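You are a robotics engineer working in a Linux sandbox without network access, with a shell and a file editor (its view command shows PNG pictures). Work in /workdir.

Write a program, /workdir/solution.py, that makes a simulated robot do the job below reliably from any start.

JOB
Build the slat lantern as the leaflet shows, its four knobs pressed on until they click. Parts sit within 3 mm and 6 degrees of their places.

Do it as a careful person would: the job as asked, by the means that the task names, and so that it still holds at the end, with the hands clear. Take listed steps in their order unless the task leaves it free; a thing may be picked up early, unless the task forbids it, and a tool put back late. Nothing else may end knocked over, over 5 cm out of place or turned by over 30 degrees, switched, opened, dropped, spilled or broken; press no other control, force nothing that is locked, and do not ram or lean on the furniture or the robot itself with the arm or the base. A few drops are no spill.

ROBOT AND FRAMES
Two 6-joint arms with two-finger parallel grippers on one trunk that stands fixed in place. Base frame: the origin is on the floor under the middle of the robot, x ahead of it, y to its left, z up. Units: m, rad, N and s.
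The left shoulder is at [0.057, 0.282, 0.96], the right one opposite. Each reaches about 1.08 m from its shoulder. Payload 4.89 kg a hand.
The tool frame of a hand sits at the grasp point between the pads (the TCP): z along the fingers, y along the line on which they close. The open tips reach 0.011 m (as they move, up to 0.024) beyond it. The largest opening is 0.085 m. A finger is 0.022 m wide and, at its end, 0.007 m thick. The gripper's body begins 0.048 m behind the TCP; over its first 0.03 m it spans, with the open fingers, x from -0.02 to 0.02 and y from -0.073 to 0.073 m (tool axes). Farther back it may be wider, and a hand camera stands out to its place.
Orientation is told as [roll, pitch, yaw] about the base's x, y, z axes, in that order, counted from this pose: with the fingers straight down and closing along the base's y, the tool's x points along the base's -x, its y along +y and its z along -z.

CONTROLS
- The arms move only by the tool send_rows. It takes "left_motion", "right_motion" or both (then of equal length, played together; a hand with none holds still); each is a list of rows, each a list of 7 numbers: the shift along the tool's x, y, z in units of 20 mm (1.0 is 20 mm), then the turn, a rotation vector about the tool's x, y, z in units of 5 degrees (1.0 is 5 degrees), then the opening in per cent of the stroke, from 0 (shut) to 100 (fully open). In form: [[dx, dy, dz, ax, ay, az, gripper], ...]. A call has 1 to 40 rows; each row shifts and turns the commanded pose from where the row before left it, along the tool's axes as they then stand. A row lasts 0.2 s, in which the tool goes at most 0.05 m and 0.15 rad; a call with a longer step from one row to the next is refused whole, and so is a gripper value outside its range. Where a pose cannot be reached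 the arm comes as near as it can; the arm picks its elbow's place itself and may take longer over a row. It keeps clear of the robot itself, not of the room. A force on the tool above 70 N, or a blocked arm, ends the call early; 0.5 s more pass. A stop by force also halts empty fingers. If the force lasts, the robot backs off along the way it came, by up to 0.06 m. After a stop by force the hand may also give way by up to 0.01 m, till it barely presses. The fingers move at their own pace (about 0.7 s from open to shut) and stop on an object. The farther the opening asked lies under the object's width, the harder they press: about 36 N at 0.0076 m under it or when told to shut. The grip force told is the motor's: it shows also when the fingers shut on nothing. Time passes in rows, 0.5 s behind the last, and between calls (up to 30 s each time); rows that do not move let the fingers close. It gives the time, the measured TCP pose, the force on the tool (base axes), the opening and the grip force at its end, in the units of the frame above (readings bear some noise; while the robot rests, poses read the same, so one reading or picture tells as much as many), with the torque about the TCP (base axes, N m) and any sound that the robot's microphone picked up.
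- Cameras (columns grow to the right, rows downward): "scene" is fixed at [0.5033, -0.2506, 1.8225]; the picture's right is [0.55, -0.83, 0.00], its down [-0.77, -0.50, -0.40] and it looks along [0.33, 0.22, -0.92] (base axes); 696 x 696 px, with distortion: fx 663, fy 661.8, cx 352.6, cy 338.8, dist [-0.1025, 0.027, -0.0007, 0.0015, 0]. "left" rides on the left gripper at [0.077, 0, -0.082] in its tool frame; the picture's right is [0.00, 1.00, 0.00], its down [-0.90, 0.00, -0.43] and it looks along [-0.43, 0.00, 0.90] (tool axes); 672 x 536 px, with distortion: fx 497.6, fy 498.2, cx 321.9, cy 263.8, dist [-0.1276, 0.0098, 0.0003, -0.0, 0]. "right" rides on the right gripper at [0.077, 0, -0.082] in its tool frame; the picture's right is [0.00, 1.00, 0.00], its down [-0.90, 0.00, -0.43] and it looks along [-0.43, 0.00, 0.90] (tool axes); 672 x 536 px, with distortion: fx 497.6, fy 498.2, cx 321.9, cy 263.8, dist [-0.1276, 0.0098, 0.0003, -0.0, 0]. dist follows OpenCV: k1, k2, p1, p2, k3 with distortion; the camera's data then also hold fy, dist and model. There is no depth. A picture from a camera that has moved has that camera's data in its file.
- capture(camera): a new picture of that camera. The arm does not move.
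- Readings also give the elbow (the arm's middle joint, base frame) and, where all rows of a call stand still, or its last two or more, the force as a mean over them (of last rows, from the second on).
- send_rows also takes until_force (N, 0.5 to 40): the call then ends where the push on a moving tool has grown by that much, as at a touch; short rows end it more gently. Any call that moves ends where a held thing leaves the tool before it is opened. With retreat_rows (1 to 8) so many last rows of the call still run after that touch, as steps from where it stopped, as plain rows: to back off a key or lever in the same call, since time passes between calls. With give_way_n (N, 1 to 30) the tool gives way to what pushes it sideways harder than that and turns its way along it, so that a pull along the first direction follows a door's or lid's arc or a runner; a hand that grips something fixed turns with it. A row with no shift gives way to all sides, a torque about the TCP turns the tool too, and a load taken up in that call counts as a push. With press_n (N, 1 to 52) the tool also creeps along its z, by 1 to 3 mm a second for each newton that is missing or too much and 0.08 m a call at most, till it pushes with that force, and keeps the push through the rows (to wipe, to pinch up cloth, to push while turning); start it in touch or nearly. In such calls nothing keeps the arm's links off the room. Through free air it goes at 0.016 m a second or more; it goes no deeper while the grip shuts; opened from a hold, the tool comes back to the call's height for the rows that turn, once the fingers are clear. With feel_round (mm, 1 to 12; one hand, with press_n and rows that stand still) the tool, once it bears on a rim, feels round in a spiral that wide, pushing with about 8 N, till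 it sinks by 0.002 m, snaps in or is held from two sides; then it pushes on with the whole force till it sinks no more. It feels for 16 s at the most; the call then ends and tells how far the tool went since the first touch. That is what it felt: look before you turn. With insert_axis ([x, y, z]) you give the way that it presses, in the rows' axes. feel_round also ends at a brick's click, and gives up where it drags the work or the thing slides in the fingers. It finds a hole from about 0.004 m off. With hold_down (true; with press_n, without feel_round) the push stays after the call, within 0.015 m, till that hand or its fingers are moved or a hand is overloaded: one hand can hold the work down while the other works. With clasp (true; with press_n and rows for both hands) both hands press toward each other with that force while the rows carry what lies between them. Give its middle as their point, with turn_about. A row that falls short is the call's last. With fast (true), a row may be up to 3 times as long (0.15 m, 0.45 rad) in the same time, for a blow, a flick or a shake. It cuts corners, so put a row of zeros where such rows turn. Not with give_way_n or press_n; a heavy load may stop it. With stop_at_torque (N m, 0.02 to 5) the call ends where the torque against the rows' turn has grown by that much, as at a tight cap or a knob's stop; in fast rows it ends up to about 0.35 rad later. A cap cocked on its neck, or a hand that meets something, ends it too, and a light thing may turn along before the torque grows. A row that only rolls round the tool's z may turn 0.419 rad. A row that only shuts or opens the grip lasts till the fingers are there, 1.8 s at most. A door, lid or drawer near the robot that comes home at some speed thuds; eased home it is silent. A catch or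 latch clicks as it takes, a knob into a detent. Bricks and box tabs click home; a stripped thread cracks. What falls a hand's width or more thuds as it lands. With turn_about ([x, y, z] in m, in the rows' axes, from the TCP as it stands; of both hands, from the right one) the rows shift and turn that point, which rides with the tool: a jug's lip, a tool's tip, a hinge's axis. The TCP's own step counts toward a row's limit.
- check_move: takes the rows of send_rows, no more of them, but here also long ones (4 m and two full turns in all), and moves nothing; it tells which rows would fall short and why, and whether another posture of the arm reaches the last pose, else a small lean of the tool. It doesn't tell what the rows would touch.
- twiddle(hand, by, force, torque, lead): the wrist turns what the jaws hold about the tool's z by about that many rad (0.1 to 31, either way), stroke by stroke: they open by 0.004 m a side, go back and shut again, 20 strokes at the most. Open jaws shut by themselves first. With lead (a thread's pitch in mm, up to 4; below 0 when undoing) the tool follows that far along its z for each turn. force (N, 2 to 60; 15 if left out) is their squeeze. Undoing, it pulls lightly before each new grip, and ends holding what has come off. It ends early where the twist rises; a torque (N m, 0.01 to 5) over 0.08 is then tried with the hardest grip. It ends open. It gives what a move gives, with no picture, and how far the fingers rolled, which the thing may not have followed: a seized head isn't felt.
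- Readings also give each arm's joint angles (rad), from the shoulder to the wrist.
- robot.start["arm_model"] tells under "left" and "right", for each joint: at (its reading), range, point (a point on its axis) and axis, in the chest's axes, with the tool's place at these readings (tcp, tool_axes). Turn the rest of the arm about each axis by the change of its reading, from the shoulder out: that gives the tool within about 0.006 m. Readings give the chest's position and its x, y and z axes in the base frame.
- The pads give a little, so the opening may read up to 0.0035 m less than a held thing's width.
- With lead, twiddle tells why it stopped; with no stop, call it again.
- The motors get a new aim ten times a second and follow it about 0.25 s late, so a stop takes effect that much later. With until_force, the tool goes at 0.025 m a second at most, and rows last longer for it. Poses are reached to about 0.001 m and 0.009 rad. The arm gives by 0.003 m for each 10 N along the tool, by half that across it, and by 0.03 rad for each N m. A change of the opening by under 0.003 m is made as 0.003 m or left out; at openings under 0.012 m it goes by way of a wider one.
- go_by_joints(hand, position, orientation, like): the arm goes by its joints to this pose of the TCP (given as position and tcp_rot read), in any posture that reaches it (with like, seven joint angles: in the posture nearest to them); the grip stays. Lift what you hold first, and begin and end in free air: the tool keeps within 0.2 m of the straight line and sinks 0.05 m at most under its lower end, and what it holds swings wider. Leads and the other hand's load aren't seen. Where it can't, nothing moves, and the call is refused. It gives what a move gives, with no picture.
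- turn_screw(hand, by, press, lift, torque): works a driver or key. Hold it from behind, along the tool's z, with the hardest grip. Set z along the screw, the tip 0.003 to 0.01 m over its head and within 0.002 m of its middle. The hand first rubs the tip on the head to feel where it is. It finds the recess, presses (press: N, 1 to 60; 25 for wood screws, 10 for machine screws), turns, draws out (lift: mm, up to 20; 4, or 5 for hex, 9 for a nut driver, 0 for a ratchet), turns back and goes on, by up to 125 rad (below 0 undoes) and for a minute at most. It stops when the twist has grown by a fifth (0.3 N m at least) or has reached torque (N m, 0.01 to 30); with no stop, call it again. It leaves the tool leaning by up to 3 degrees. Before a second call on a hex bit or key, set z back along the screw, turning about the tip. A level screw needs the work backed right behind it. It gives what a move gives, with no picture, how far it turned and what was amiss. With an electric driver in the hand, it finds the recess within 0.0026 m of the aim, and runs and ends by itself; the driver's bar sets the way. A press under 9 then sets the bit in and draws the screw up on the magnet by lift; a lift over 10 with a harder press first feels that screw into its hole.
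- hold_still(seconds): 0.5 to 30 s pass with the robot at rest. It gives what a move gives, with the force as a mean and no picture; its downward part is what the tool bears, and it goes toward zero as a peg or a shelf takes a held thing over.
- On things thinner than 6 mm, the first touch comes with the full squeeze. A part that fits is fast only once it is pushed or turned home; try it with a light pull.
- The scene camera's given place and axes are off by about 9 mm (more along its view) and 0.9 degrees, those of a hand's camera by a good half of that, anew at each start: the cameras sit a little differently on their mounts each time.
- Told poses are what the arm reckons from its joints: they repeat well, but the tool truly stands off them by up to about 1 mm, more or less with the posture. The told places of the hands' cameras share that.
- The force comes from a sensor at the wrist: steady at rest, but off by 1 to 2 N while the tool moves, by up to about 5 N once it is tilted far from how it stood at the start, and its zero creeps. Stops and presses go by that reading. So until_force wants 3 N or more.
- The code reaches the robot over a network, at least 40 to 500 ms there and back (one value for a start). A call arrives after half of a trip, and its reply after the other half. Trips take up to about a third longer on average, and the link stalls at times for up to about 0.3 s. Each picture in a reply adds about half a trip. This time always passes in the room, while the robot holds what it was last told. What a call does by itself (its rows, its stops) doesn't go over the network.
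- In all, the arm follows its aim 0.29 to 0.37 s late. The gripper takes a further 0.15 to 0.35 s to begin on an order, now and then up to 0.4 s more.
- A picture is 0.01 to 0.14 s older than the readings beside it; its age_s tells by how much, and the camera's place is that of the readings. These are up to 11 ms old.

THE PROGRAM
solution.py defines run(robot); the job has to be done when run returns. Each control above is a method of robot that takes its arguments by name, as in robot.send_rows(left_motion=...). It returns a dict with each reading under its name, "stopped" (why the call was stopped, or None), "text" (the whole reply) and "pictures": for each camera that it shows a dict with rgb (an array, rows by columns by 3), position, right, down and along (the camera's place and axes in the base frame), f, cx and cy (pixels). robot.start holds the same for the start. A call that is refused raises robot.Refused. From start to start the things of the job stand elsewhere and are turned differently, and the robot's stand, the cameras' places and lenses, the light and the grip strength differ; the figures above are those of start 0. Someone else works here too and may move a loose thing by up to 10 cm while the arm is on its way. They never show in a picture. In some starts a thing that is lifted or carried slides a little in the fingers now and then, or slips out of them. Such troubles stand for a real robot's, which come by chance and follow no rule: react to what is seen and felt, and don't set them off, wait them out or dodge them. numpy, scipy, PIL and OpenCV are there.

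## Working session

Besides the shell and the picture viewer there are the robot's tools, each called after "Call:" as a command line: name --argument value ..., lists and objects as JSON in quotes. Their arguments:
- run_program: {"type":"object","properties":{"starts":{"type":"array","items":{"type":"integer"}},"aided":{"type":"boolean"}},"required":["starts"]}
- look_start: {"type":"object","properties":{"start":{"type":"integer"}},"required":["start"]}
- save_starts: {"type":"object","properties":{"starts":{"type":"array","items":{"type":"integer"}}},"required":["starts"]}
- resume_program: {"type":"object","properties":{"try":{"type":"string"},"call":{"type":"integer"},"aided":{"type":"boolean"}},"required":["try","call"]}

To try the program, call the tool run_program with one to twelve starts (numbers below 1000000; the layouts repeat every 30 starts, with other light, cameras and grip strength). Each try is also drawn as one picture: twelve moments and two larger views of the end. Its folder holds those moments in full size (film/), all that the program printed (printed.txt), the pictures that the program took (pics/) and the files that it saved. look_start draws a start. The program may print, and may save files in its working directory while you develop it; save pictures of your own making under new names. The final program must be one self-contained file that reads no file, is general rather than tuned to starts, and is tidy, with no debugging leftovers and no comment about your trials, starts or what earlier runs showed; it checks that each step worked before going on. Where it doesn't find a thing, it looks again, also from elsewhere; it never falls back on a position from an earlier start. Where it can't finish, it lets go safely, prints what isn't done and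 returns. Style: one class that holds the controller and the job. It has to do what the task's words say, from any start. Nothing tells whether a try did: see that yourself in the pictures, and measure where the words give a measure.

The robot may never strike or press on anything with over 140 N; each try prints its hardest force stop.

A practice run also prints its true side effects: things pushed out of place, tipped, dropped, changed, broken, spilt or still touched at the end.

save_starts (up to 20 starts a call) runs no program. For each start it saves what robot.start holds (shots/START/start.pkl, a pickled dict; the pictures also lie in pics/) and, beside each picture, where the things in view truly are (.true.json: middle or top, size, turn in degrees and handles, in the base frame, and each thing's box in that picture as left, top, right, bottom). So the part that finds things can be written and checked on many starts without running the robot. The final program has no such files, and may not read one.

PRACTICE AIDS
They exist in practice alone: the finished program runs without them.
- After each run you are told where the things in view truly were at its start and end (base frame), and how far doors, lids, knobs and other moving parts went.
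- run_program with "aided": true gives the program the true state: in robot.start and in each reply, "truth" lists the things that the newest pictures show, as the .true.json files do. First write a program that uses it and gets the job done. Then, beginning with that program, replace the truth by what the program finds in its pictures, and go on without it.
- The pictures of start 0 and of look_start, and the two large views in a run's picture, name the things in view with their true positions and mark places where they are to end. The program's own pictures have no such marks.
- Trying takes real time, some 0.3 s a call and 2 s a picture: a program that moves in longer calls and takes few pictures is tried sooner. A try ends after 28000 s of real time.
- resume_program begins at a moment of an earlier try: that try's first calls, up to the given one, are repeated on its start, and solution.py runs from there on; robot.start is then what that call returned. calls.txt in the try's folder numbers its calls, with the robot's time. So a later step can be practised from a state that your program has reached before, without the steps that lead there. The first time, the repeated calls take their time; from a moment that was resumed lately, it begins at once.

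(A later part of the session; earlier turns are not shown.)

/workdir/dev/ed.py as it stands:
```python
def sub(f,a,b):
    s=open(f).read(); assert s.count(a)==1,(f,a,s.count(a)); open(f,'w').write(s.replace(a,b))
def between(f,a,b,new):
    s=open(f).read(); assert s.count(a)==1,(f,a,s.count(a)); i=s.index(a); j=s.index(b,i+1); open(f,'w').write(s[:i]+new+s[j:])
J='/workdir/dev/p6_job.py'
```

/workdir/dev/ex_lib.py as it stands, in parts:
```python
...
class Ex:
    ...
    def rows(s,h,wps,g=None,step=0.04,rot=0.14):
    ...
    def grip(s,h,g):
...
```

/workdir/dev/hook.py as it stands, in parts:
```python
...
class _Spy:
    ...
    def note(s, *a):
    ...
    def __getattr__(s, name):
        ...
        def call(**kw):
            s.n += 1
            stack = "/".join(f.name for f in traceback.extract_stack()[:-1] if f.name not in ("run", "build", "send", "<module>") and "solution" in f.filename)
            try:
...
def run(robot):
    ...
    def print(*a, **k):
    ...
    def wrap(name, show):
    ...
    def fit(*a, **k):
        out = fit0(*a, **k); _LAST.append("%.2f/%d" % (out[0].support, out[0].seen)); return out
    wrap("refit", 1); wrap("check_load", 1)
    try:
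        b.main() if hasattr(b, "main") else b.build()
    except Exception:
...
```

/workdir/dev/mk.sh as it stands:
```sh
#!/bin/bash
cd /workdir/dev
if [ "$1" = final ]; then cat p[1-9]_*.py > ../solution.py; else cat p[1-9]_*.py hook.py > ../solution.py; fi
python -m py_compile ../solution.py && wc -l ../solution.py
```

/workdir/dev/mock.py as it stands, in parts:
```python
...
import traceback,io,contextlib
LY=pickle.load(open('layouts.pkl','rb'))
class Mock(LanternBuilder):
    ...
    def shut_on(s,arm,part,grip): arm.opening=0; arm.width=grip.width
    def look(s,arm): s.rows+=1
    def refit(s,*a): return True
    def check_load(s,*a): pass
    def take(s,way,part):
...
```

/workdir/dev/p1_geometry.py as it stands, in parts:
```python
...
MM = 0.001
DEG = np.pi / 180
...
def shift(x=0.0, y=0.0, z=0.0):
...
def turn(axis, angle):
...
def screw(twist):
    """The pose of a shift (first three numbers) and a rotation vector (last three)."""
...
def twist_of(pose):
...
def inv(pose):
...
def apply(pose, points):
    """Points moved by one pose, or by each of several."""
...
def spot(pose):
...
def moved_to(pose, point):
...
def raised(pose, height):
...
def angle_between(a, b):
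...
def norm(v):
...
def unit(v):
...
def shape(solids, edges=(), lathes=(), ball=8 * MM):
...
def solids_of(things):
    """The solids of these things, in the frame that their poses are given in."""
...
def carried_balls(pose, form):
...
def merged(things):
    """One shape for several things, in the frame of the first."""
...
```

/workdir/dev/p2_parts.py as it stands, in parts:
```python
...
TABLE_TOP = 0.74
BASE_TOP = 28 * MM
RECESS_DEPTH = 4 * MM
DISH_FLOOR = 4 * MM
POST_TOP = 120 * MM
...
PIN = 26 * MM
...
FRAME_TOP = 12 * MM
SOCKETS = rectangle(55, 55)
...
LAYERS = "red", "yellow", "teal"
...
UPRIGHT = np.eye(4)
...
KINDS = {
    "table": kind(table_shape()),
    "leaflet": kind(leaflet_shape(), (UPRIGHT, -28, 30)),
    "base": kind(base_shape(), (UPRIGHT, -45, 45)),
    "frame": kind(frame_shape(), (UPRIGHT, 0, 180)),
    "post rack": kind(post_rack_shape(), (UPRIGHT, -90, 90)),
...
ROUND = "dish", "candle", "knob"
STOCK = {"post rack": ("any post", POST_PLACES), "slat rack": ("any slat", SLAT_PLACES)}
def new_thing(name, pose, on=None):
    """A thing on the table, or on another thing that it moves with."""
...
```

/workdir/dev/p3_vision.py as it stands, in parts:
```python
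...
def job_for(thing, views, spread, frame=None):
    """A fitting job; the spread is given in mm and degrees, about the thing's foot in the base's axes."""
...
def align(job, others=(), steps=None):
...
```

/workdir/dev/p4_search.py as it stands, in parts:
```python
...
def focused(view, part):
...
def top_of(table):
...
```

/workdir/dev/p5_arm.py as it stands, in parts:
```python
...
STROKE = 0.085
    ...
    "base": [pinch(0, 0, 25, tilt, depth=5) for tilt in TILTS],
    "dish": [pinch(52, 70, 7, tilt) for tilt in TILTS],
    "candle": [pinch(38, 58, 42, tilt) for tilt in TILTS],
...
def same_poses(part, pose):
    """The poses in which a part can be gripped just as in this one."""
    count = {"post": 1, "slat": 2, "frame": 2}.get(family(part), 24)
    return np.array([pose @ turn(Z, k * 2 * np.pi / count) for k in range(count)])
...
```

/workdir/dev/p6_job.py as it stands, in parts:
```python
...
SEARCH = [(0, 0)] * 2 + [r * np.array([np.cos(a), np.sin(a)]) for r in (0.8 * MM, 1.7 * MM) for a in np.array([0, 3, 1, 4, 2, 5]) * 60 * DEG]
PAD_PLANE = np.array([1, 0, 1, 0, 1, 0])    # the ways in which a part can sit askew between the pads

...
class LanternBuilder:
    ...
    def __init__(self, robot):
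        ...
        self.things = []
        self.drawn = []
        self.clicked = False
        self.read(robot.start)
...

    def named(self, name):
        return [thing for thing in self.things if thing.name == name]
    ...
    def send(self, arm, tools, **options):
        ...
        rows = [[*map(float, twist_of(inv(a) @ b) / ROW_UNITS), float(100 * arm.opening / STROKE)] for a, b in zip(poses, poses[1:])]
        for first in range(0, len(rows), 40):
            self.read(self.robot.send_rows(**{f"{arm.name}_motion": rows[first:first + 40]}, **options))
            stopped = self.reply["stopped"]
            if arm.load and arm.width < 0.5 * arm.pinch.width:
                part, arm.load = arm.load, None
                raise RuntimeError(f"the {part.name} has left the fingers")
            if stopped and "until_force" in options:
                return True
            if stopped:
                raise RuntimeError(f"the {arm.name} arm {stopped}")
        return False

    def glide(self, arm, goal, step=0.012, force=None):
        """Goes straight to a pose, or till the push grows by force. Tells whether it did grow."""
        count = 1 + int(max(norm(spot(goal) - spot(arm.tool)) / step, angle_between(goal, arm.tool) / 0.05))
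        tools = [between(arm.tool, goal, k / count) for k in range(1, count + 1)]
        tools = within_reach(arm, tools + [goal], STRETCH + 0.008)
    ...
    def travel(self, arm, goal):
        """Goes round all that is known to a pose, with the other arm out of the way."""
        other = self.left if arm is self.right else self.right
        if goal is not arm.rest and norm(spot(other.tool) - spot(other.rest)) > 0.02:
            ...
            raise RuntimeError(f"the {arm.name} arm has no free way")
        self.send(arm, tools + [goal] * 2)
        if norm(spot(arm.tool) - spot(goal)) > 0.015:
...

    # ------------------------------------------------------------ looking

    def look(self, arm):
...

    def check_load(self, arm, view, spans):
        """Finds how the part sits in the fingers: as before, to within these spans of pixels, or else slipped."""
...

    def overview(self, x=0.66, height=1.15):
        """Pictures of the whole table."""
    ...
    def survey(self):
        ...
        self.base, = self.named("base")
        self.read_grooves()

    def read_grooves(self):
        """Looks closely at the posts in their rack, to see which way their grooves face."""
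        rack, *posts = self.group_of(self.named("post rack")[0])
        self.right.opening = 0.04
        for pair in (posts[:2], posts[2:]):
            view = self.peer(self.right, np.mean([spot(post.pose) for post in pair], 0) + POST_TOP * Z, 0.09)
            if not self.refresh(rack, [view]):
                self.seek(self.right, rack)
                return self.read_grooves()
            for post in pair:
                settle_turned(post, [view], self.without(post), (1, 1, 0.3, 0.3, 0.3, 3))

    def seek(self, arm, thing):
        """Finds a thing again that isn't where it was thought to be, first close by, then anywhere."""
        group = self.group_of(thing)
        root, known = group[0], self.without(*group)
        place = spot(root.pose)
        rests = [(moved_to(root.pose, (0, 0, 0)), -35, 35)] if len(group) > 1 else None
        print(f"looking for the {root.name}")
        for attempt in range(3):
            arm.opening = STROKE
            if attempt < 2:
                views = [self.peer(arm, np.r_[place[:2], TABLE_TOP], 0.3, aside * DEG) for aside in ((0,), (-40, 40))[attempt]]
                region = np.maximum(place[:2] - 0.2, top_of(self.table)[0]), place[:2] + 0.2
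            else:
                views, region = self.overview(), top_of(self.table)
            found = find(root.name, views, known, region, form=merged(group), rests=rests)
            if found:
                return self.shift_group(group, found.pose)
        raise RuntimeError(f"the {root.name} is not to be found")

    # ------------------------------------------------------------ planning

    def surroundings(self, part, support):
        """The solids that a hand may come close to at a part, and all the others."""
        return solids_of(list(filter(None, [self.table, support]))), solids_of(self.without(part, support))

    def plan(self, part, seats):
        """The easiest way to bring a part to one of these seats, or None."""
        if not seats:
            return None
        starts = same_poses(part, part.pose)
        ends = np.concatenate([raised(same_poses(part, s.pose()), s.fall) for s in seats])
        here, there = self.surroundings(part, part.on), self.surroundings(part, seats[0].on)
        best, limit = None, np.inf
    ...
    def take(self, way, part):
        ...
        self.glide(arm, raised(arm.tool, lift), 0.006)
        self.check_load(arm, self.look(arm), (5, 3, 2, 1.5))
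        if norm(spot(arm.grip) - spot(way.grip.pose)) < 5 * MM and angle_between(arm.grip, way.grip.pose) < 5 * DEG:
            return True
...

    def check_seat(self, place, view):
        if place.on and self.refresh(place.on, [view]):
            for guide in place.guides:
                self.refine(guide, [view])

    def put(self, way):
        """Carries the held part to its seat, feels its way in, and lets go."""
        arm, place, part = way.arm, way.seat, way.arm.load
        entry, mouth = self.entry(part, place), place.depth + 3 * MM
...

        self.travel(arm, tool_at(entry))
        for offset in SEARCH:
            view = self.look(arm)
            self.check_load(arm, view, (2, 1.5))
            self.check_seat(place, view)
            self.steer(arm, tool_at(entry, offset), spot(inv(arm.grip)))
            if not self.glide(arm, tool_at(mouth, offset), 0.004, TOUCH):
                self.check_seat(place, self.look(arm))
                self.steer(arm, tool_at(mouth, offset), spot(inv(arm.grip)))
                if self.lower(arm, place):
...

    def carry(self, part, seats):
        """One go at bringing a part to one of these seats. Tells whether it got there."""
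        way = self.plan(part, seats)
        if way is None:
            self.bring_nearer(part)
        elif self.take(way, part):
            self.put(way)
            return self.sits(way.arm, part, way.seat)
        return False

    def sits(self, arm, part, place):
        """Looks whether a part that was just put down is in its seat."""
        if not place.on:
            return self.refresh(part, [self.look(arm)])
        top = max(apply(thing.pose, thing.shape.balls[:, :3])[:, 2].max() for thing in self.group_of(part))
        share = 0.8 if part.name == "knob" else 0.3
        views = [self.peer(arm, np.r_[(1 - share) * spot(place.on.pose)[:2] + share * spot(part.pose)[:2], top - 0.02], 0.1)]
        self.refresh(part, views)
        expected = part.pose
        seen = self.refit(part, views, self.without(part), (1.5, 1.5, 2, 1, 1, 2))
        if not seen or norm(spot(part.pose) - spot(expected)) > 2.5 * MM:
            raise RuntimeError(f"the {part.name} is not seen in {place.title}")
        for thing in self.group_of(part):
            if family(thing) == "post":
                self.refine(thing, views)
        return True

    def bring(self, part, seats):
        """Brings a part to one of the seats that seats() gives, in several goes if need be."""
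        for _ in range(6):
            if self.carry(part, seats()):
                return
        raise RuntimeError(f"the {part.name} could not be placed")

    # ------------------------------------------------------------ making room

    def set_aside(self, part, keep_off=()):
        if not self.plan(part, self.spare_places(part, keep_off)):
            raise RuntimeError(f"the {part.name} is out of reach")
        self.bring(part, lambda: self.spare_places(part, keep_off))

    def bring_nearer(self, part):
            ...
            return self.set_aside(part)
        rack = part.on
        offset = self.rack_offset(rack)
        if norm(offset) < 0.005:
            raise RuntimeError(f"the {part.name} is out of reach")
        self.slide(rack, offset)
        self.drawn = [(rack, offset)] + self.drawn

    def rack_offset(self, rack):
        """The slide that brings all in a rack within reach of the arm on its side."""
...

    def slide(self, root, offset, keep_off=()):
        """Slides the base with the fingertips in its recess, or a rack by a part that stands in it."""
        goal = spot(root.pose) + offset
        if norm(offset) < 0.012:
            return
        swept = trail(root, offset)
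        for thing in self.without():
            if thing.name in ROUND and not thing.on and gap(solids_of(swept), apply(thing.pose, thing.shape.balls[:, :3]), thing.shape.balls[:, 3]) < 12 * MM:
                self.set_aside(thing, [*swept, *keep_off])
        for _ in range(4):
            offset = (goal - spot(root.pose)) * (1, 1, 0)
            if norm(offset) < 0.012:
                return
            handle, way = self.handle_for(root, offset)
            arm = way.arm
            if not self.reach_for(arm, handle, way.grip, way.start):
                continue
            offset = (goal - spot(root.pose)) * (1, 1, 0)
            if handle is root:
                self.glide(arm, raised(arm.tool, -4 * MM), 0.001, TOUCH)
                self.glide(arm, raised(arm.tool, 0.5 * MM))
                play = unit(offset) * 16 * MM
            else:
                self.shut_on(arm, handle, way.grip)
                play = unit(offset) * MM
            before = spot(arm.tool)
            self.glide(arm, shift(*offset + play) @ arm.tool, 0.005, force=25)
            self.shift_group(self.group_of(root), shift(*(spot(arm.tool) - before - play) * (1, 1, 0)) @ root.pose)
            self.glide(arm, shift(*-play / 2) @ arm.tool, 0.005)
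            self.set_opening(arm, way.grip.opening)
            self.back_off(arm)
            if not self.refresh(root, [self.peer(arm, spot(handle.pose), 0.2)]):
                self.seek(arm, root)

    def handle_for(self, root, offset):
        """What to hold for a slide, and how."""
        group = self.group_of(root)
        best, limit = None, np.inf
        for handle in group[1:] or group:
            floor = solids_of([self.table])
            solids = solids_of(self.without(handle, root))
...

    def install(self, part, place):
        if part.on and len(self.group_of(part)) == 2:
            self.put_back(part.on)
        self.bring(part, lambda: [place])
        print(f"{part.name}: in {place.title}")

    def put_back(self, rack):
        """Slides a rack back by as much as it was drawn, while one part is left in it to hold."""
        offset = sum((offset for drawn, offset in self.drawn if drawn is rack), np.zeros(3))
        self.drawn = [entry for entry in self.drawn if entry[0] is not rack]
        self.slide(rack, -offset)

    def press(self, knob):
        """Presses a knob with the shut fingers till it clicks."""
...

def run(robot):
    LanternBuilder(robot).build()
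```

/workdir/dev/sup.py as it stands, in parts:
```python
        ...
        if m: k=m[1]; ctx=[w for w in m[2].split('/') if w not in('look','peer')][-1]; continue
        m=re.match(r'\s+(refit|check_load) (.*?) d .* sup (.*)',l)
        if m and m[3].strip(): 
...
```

```bash
cd /workdir/dev && cp p6_job.py p6_job.v4.bak && cat > e1.py <<'E'
from ed import *
P4='/workdir/dev/p4_search.py'; P5='/workdir/dev/p5_arm.py'
open(P4,'a').write('''

def turn_by_grooves(post, views, others):
    """Turns a post in quarter turns till its grooves lie where the views show notches. Tells whether that is clear."""
    evidence = sum(np.nan_to_num(np.clip(notches(post, view, others), 0, 0.5) - 0.2) for view in views)
    scores = evidence + (post.name == "corner post") * np.roll(evidence, -1)
    post.pose = post.pose @ turn(Z, scores.argmax() * 90 * DEG)
    return np.ptp(np.sort(scores)[-2:]) > 0.15
''')
sub(P5,'''    "dish": [''','''    "rack": [pinch(56, 74, 10, tilt, along=along) for tilt in TILTS for along in (-62, 0)],
    "dish": [''')
sub(P5,'''{"post": 1, "slat": 2, "frame": 2}''','''{"post": 1, "slat": 2, "frame": 2, "rack": 2}''')
sub(J,'''PAD_PLANE = np''','''SLIPS = [(drop, pitch) for pitch in (0, 11, -11, 22, -22) for drop in (0, 10, 20, 30)]     # mm and degrees
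PAD_PLANE = np''')
sub(J,'''        self.drawn = []
''','''        self.drawn = dict.fromkeys(STOCK, np.zeros(3))
        self.left_to_do = ["dish", "candle", *["corner post", "door post"] * 2, *[f"{paint} slat" for paint in LAYERS] * 3,
                           "frame", *["knob", "knob's click"] * 4]
''')
between(J,'''        for first in range(0, len(rows), 40):''','''    def glide''','''        for first in range(0, len(rows), 40):
            try:
                self.read(self.robot.send_rows(**{f"{arm.name}_motion": rows[first:first + 40]}, **options))
            except self.robot.Refused as refusal:
                raise RuntimeError(f"a move was refused: {refusal}") from None
            stopped, part = self.reply["stopped"] or "", arm.load
            if part and (arm.width < 0.5 * arm.pinch.width or "left the tool" in stopped):
                self.let_go(arm, part.pose, None)
                raise RuntimeError(f"the {part.name} has slipped out of the fingers")
            if stopped and "until_force" in options:
                return True
            if stopped:
                raise RuntimeError(f"the {arm.name} arm {stopped}")
        return False

''')
between(J,'''        other = self.left if arm is self.right else self.right''','''        self.send(arm, tools + [goal] * 2)''','''        other = self.other(arm)
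        if goal is not arm.rest and norm(spot(other.tool) - spot(other.rest)) > 0.02:
            self.travel(other, other.rest)
        widths = {arm.width} if arm.load else {round(arm.width, 2), round(arm.opening, 2)}
        balls, solids = np.vstack([hand_balls(arm, width, arm.load, arm.grip) for width in widths]), self.obstacles(arm.load)
        tools = route(arm, arm.tool, goal, balls, solids)
        if tools is None:
            legs = route(arm, arm.tool, arm.rest, balls, solids), route(arm, arm.rest, goal, balls, solids)
            if None in legs:
                raise RuntimeError(f"the {arm.name} arm has no free way")
            tools = legs[0] + legs[1]
''')
sub(J,'''    def named(self, name):''','''    def other(self, arm):
        return self.left if arm is self.right else self.right

    def named(self, name):''')
sub(J,'''    # ------------------------------------------------------------ looking
''','''    def persist(self, step, failure):
        """Repeats a step till it tells that it is done. After repeated trouble, all is looked over first."""
        troubles = 0
        for _ in range(7):
            try:
                if troubles > 1:
                    self.review()
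                if step():
                    return
            except RuntimeError as trouble:
                if self.left.load or self.right.load:
                    raise
                print(trouble)
                troubles += 1
        raise RuntimeError(failure)

    # ------------------------------------------------------------ looking
''')
between(J,'''    def check_load(''','''    def overview''','''    def fit_load(self, arm, views, slips, needed):
        """Finds how the part sits in the fingers: as before, or near one of these slips. Tells whether it is clear enough."""
        part, others, tool = arm.load, self.without(arm.load), views[0].tool
        pads = tool @ shift(z=0.01)
        centred = tool @ inv(arm.pinch.pose @ screw(twist_of(inv(arm.pinch.pose) @ arm.grip) * PAD_PLANE))
        turning = 0.1 if part.name == "knob" else 1
        best, merit = None, needed
        for drop, pitch, size in [(0, 0, 1), *[(*slip, 6) for slip in slips]]:
            trial = new_thing(part.name, raised(pads @ turn(Y, pitch * turning * DEG) @ inv(pads) @ centred, -drop * MM))
            spread = np.array([size ** 0.6, 0.5, size, 0.5, size * turning, 0.5])
            for share in (1, 0.3) if size > 1 else ():
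                align(job_for(trial, views, PAD_PLANE * spread * share, pads), others)
            job, = fit([job_for(trial, views, spread, pads)], others, spans=(3, 2, 1.5))
            rating = job.support - 0.15 * (size > 1) - 0.002 * (drop + abs(pitch))
            if rating > merit and job.seen > 5:
                best, merit = trial.pose, rating
            if merit > (0.62 if size > 1 else 0.7):
                break
        if best is not None:
            arm.grip = inv(best) @ tool
            part.pose = arm.tool @ inv(arm.grip)
        return best is not None

    def check_load(self, arm, view):
        """Finds how the carried part sits in the fingers; if in doubt, also against another background."""
        views = [focused(view, arm.load)]
        if not self.fit_load(arm, views, SLIPS[:1], 0.6):
            self.glide(arm, raised(arm.tool, 0.05))
            views.append(Record(**{**vars(focused(self.look(arm), arm.load)), "tool": view.tool, "gripper": view.gripper}))
            if not self.fit_load(arm, views, SLIPS, 0.4):
                raise RuntimeError(f"the {arm.load.name} can't be made out in the fingers")

''')
between(J,'''        for pair in (posts[:2], posts[2:]):''','''    # ------------------------------------------------------------ planning''','''        for pair in (posts[:2], posts[2:]):
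            views = []
            for aside in (0, 50, -50):
                views.append(self.peer(self.right, np.mean([spot(post.pose) for post in pair], 0) + POST_TOP * Z, 0.09, aside * DEG))
                if not self.refresh(rack, views):
                    self.seek(self.right, rack)
                    views = []
                    continue
                for post in pair:
                    settle_turned(post, views, self.without(post), (1, 1, 0.3, 0.3, 0.3, 3))
                if all([turn_by_grooves(post, views, self.without(post)) for post in pair]):
                    break
            if not views:
                return False
        return True

    def search(self, arm, group):
        """Looks on the table for a thing with all that it bears, first close by, then anywhere. Gives the views that show it."""
        root, known = group[0], self.without(*group)
        place = spot(root.pose)
        rests = [(moved_to(root.pose, (0, 0, 0)), -35, 35)] if len(group) > 1 else KINDS[root.name].rests
        print(f"looking for the {root.name}")
        arm.opening = STROKE
        for asides in ((0,), (-40, 40), None):
            if asides:
                views = [self.peer(arm, np.r_[place[:2], TABLE_TOP], 0.3, aside * DEG) for aside in asides]
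                region = np.maximum(place[:2] - 0.2, top_of(self.table)[0]), place[:2] + 0.2
            else:
                views, region = self.overview(), top_of(self.table)
            for rest in rests:
                found = find(root.name, views, known, region, form=merged(group), rests=[rest])
                if found:
                    self.shift_group(group, found.pose)
                    return views
        raise RuntimeError(f"the {root.name} is not to be found")

    def seek(self, arm, thing):
        """Finds a thing again that isn't where it was thought to be: with what it stood on, or else by itself."""
        arm = self.other(arm) if arm.load else arm
        views = self.search(arm, self.group_of(thing))
        if thing.on and not self.refine(thing, views):
            self.search(arm, [thing])
            thing.on = None

    def review(self):
        """Checks that all on the table is where it was thought to be."""
        views = self.overview()
        loose = [thing for thing in self.things if not thing.on and thing.name != "leaflet"]
        for thing in [thing for thing in loose if not self.refresh(thing, views)]:
            self.seek(self.left if thing.pose[1, 3] > 0 else self.right, thing)

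''')
sub(J,'''        self.read_grooves()

''','''        self.persist(self.read_grooves, "the posts' grooves can't be made out")

''')
sub(J,'''to see which way their grooves face."""''','''to see which way their grooves face. Tells whether it saw them."""''')
sub(J,'''        self.check_load(arm, self.look(arm), (5, 3, 2, 1.5))
        if norm(spot(arm.grip) - spot(way.grip.pose)) < 5 * MM and angle_between(arm.grip, way.grip.pose) < 5 * DEG:''',
'''        seen = self.fit_load(arm, [focused(self.look(arm), part)], SLIPS[:1], 0.47)
        if seen and norm(spot(arm.grip) - spot(way.grip.pose)) < 5 * MM and angle_between(arm.grip, way.grip.pose) < 5 * DEG:''')
between(J,'''    def check_seat(''','''    def put(''','''    def check_seat(self, place, view):
        """Fits what a seat is in. Tells whether that is still there."""
        seen = not place.on or self.refresh(place.on, [view])
        for guide in place.guides if seen else ():
            self.refine(guide, [view])
        return seen

''')
between(J,'''        self.travel(arm, tool_at(entry))
''','''            self.steer(arm, tool_at(entry, offset)''','''        self.travel(arm, tool_at(entry))
        for offset in SEARCH:
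            view = self.look(arm)
            self.check_load(arm, view)
            if not self.check_seat(place, view):
                self.seek(arm, place.on)
                self.travel(arm, tool_at(entry))
                continue
''')
between(J,'''    def carry(''','''    # ------------------------------------------------------------ making room''','''    def carry(self, part, seats):
        """One go at bringing a part to one of these seats; if it goes wrong, the part is put back. Tells whether it got there."""
        way = self.plan(part, seats)
        if way is None:
            self.bring_nearer(part)
            return False
        back = Record(arm=way.arm, seat=self.seat_under(part), way=way.start)
        try:
            if not self.take(way, part):
                return False
            self.put(way)
        except RuntimeError as trouble:
            if way.arm.load:
                self.put(back)
            if part.on or np.allclose(spot(part.pose), spot(back.seat.pose()), atol=1e-4):
                raise
            print(trouble)
        for option in sorted((way, back), key=lambda option: norm(spot(option.seat.pose()) - spot(part.pose))):
            if self.sits(way.arm, part, option.seat.pose() @ option.way, option.seat.on):
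                return option is way
        self.find_astray(way.arm, part, way.seat.pose() @ way.way, way.seat.on)
        return False

    def seat_under(self, part):
        """The place where a part stands, as a seat."""
        support = part.on or Record(pose=UPRIGHT)
        place = inv(support.pose) @ part.pose
        return seat("its old place", lambda: support.pose @ place, self.depth_of(part), part.on)

    def sits(self, arm, part, pose, support):
        """Looks, from up to three sides, whether a part stands at this pose on this support."""
        part.pose, part.on = pose, support
        group = self.group_of(part)
        top = max(apply(thing.pose, thing.shape.balls[:, :3])[:, 2].max() for thing in group)
        share = 0.3 if support is self.base and part.name != "knob" else 0.8
        point = np.r_[(1 - share) * spot(group[0].pose)[:2] + share * spot(pose)[:2], top - 0.02]
        views = []
        for aside in (0, 60, -60):
            views.append(self.peer(arm, point, 0.1, aside * DEG))
            seen, trial = self.refresh(part, views), Record(**vars(part))
            if support:
                seen = self.refit(trial, views, self.without(part), (1.5, 1.5, 2, 1, 1, 2))
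            if seen and norm((spot(trial.pose) - spot(part.pose)) * (1, 1, 0.6)) < 2.5 * MM:
                for thing in group:
                    if thing is part or family(thing) == "post":
                        self.refine(thing, views)
                return True
        return False

    def find_astray(self, arm, part, pose, support):
        """Finds a part that should be at this pose and isn't: caught somewhere above it, or fallen on the table."""
        print(f"the {part.name} is not in its place")
        part.pose, part.on = pose, support
        views = [self.peer(arm, spot(pose) + 0.04 * Z, 0.15, aside * DEG) for aside in (-45, 45)]
        for height in np.arange(0.004, 0.1 if family(part) == "slat" else 0.03, 0.006):
            trial = new_thing(part.name, raised(pose, height))
            if settle(trial, views, self.without(part), (3, 3, 4, 4, 4, 3)) > 0.7 and likeness(trial, views, self.without(part))[0] > 0.3:
                part.pose = trial.pose
                return
        self.search(arm, [part])
        part.on = None

    def bring(self, part, seats):
        """Brings a part to one of the seats that seats() gives."""
        self.persist(lambda: self.carry(part, seats()), f"the {part.name} could not be placed")

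''')
between(J,'''        rack = part.on
''','''    def rack_offset''','''        rack = part.on
        offset = self.rack_offset(rack) if rack.name in STOCK else np.zeros(3)
        if norm(offset) < 0.012:
            raise RuntimeError(f"the {part.name} is out of reach")
        self.drawn[rack.name] = self.drawn[rack.name] + offset
        self.slide(rack, offset)

''')
between(J,'''    def slide(''','''    def handle_for''','''    def slide(self, root, offset, keep_off=()):
        """Slides the base or a rack over the table, after clearing its way."""
        goal = spot(root.pose) + offset
        if norm(offset) < 0.012:
            return
        swept = trail(root, offset)
        for thing in self.without():
            balls = carried_balls(thing.pose, thing.shape)
            if thing.name in ROUND and not thing.on and gap(solids_of(swept), balls[:, :3], balls[:, 3]) < 12 * MM:
                self.set_aside(thing, [*swept, *keep_off])
        self.persist(lambda: self.shove(root, goal), f"the {root.name} won't slide")

    def shove(self, root, goal):
        """One go at sliding the base by its recess, or a rack by a grip. Tells whether it is at the goal."""
        handle, way = self.handle_for(root, (goal - spot(root.pose)) * (1, 1, 0))
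        arm = way.arm
        if not self.reach_for(arm, handle, way.grip, way.start):
            return False
        offset = (goal - spot(root.pose)) * (1, 1, 0)
        play = unit(offset) * (16 if root is self.base else 1) * MM
        try:
            if root is self.base:
                self.glide(arm, raised(arm.tool, -4 * MM), 0.001, TOUCH)
                self.glide(arm, raised(arm.tool, 0.5 * MM))
            else:
                self.shut_on(arm, handle, way.grip)
            before = spot(arm.tool)
            self.glide(arm, shift(*offset + play) @ arm.tool, 0.005, force=25)
            self.shift_group(self.group_of(root), shift(*(spot(arm.tool) - before - play) * (1, 1, 0)) @ root.pose)
            self.glide(arm, shift(*-play / 2) @ arm.tool, 0.005)
        finally:
            self.set_opening(arm, way.grip.opening)
            self.back_off(arm)
        if not self.refresh(root, [self.peer(arm, spot(handle.pose), 0.2)]):
            self.seek(arm, root)
        return norm((goal - spot(root.pose))[:2]) < 0.015

''')
sub(J,'''        for handle in group[1:] or group:
''','''        for handle in group[1:] if root.name == "slat rack" else group:
''')
between(J,'''    def install(''','''    def press(''','''    def install(self, part, place):
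        self.bring(part, lambda: [place])
        self.left_to_do.remove(part.name)
        print(f"{part.name}: in {place.title}")

    def put_back(self, rack):
        """Slides a rack back by as much as it was drawn."""
        offset, self.drawn[rack.name] = self.drawn[rack.name], np.zeros(3)
        self.slide(rack, -offset)

''')
between(J,'''    def press(''','''def run(robot)''','''    def press(self, knob, place):
        """Presses a knob with the shut fingers, harder and harder. Tells whether it has clicked."""
        grips = [pinch(0, 0, 24, tilt) for tilt in TILTS[:3]]
        poses = same_poses(knob, knob.pose)
        ways = [(way[0] + grip.cost, inv(knob.pose) @ poses[way[1]] @ grip.pose, arm) for grip in grips for arm in self.arms
                if (way := easiest(arm, knob, grip, poses, HOVER, *self.surroundings(knob, None)))]
        if not ways:
            raise RuntimeError("the knob is out of reach")
        _, touch, arm = min(ways, key=lambda way: way[0])
        arm.opening = 0
        self.travel(arm, raised(knob.pose @ touch, 0.03))
        views = [self.look(arm)]
        if not self.refresh(knob, views):
            self.seek(arm, self.base)
            return False
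        self.refit(knob, views, self.without(knob), (1, 1, 4, 0.5, 0.5, 0))
        self.steer(arm, raised(knob.pose @ touch, 0.014), np.zeros(3))
        if self.glide(arm, raised(arm.tool, -0.024), 0.002, TOUCH):
            for force in (12, 22, 32, 42, 52):
                if not self.clicked:
                    self.send(arm, [arm.tool] * 6, press_n=force)
        self.back_off(arm)
        if not self.clicked and not self.sits(arm, knob, place.pose(), place.on):
            self.find_astray(arm, knob, place.pose(), place.on)
            self.bring(knob, lambda: [place])
        return self.clicked

    def build(self):
        self.survey()
        self.make_room()
        base, dish, candle, frame, post_rack, slat_rack = (self.named(name)[0] for name in ("base", "dish", "candle", "frame", *STOCK))
        self.install(dish, seat("the recess", lambda: raised(base.pose, BASE_TOP - RECESS_DEPTH), RECESS_DEPTH, base))
        self.install(candle, seat("the dish", lambda: moved_to(base.pose, spot(dish.pose) + DISH_FLOOR * Z), 16 * MM, base, [dish]))
        posts = self.choose_door()
        for post, socket in sorted(zip(posts, self.post_seats()), key=lambda pair: (pair[0].name, pair[0].pose[0, 3])):
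            self.install(post, socket)
        self.put_back(post_rack)
        for layer, paint in enumerate(LAYERS):
            slats = sorted(self.named(f"{paint} slat"), key=lambda slat: -slat.pose[0, 3])
            for slat, title, (a, b) in zip(slats, ("left", "back", "right"), ((2, 0), (0, 1), (3, 1))):
                if len(self.group_of(slat_rack)) == 2:
                    self.put_back(slat_rack)
                self.install(slat, self.slat_seat(title, (posts[a], posts[b]), layer))
        self.install(frame, seat("its place over the pins", lambda: base.pose @ shift(z=BASE_TOP + POST_TOP) @ turn(Z, 90 * DEG), PIN, base))
        for knob, hole in zip(self.named("knob"), SOCKETS):
            place = seat("its place on a pin", lambda: frame.pose @ shift(*hole * MM, FRAME_TOP), PIN - FRAME_TOP, base, [frame])
            self.clicked = False
            self.install(knob, place)
            self.persist(lambda: self.press(knob, place), "the knob doesn't click")
            self.left_to_do.remove("knob's click")

    def clear(self, arm):
        """Sets down what a hand still holds, and takes the arm back."""
        if arm.load:
            self.glide(arm, raised(arm.tool, TABLE_TOP - arm.tool[2, 3]), 0.005, TOUCH)
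            self.let_go(arm, arm.load.pose, None)
        self.travel(arm, arm.rest)

    def work(self):
        for step in (self.build, lambda: self.clear(self.left), lambda: self.clear(self.right)):
            try:
                step()
            except Exception as trouble:
                print(f"Stopped: {trouble}")
        print("Not done: " + ", ".join(self.left_to_do) if self.left_to_do else "The lantern is built.")


''')
sub(J,'LanternBuilder(robot).build()','LanternBuilder(robot).work()')
H='/workdir/dev/hook.py'
sub(H,'''wrap("check_load", 1)''','''wrap("fit_load", 1)
    build0 = b.build
    def build():
        try: build0()
        except Exception:
            spy.note(traceback.format_exc()[-600:]); print("CRASH", [f.name for f in traceback.extract_tb(sys.exc_info()[2])][-6:])
            for c in ("left", "right"): spy.capture(camera=c)
            raise
    b.build = build''')
sub(H,'''b.main() if hasattr(b, "main") else b.build()''','''b.work()''')
sub(H,'''("run", "build", "send", "<module>")''','''("run", "work", "build", "send", "<module>", "persist", "<lambda>", "<listcomp>", "g")''')
E
python e1.py && sed -i 's/(refit|check_load)/(refit|fit_load)/; s/m\[1\]\[0\]==.c./m[1][0]=="f"/' sup.py && python - <<'E'
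from ed import *
M='/workdir/dev/mock.py'
sub(M,"def check_load(s,*a): pass","def fit_load(s,*a): return True")
sub(M,"    def look(s,arm): s.rows+=1","    def look(s,arm): s.rows+=1\n    def review(s): s.log.append('REVIEW')")
sub(M,"LY=pickle","import dv; dv.focused=lambda v,p:v\nLY=pickle")
E
./mk.sh && OMP_NUM_THREADS=1 timeout 560 python mock.py 9 11 14 0 2>&1 | cut -c1-400
```

```text
1897 ../solution.py
9: 789s cpu 7s [base -49 29] ccL40 cpR10 [post -79 -30] dpR10 [post 79 30] [slat -39 19] [slat 39 -19] kkR10 FAIL RuntimeError("the knob doesn't click")['persist']
11: 803s cpu 8s [base -69 -50] kkR0* cpR10 [post -69 -20] dpR10 [post 69 20] [slat -69 9] [slat 69 -9] kkR10 FAIL RuntimeError("the knob doesn't click")['persist']
14: 753s cpu 8s [base -109 -10] dpR10 [slat -89 29] [slat 89 -29] ffL20 FAIL RuntimeError("the knob doesn't click")['persist']
0: 676s cpu 7s [base -69 9] dpR10 ysL10 tsL10 FAIL RuntimeError("the knob doesn't click")['persist']
```

```bash
cd /workdir/dev && python - <<'E'
from ed import *
sub(J,'''                self.let_go(arm, part.pose, None)
                raise''','''                self.slipped = True
                self.let_go(arm, part.pose, None)
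                raise''')
sub(J,'''        self.clicked = False
        self.read(''','''        self.clicked = self.slipped = False
        self.read(''')
sub(J,'''        try:
            if not self.take(way, part):''','''        self.slipped = False
        try:
            if not self.take(way, part):''')
sub(J,'''            if part.on or np.allclose(spot(part.pose), spot(back.seat.pose()), atol=1e-4):''','''            if not self.slipped:''')
M='/workdir/dev/mock.py'
sub(M,"        return False\n    def shut_on","        s.clicked=s.clicked or 'press_n' in o\n        return o.get('until_force') and arm.opening==0 and not arm.load and arm.tool[2,3]>.9\n    def shut_on")
E
./mk.sh && OMP_NUM_THREADS=1 timeout 560 python mock.py 2>&1 | cut -c1-200 | awk '/FAIL|REVIEW/ {print} END{print NR}'
```

```text
1899 ../solution.py
30
```

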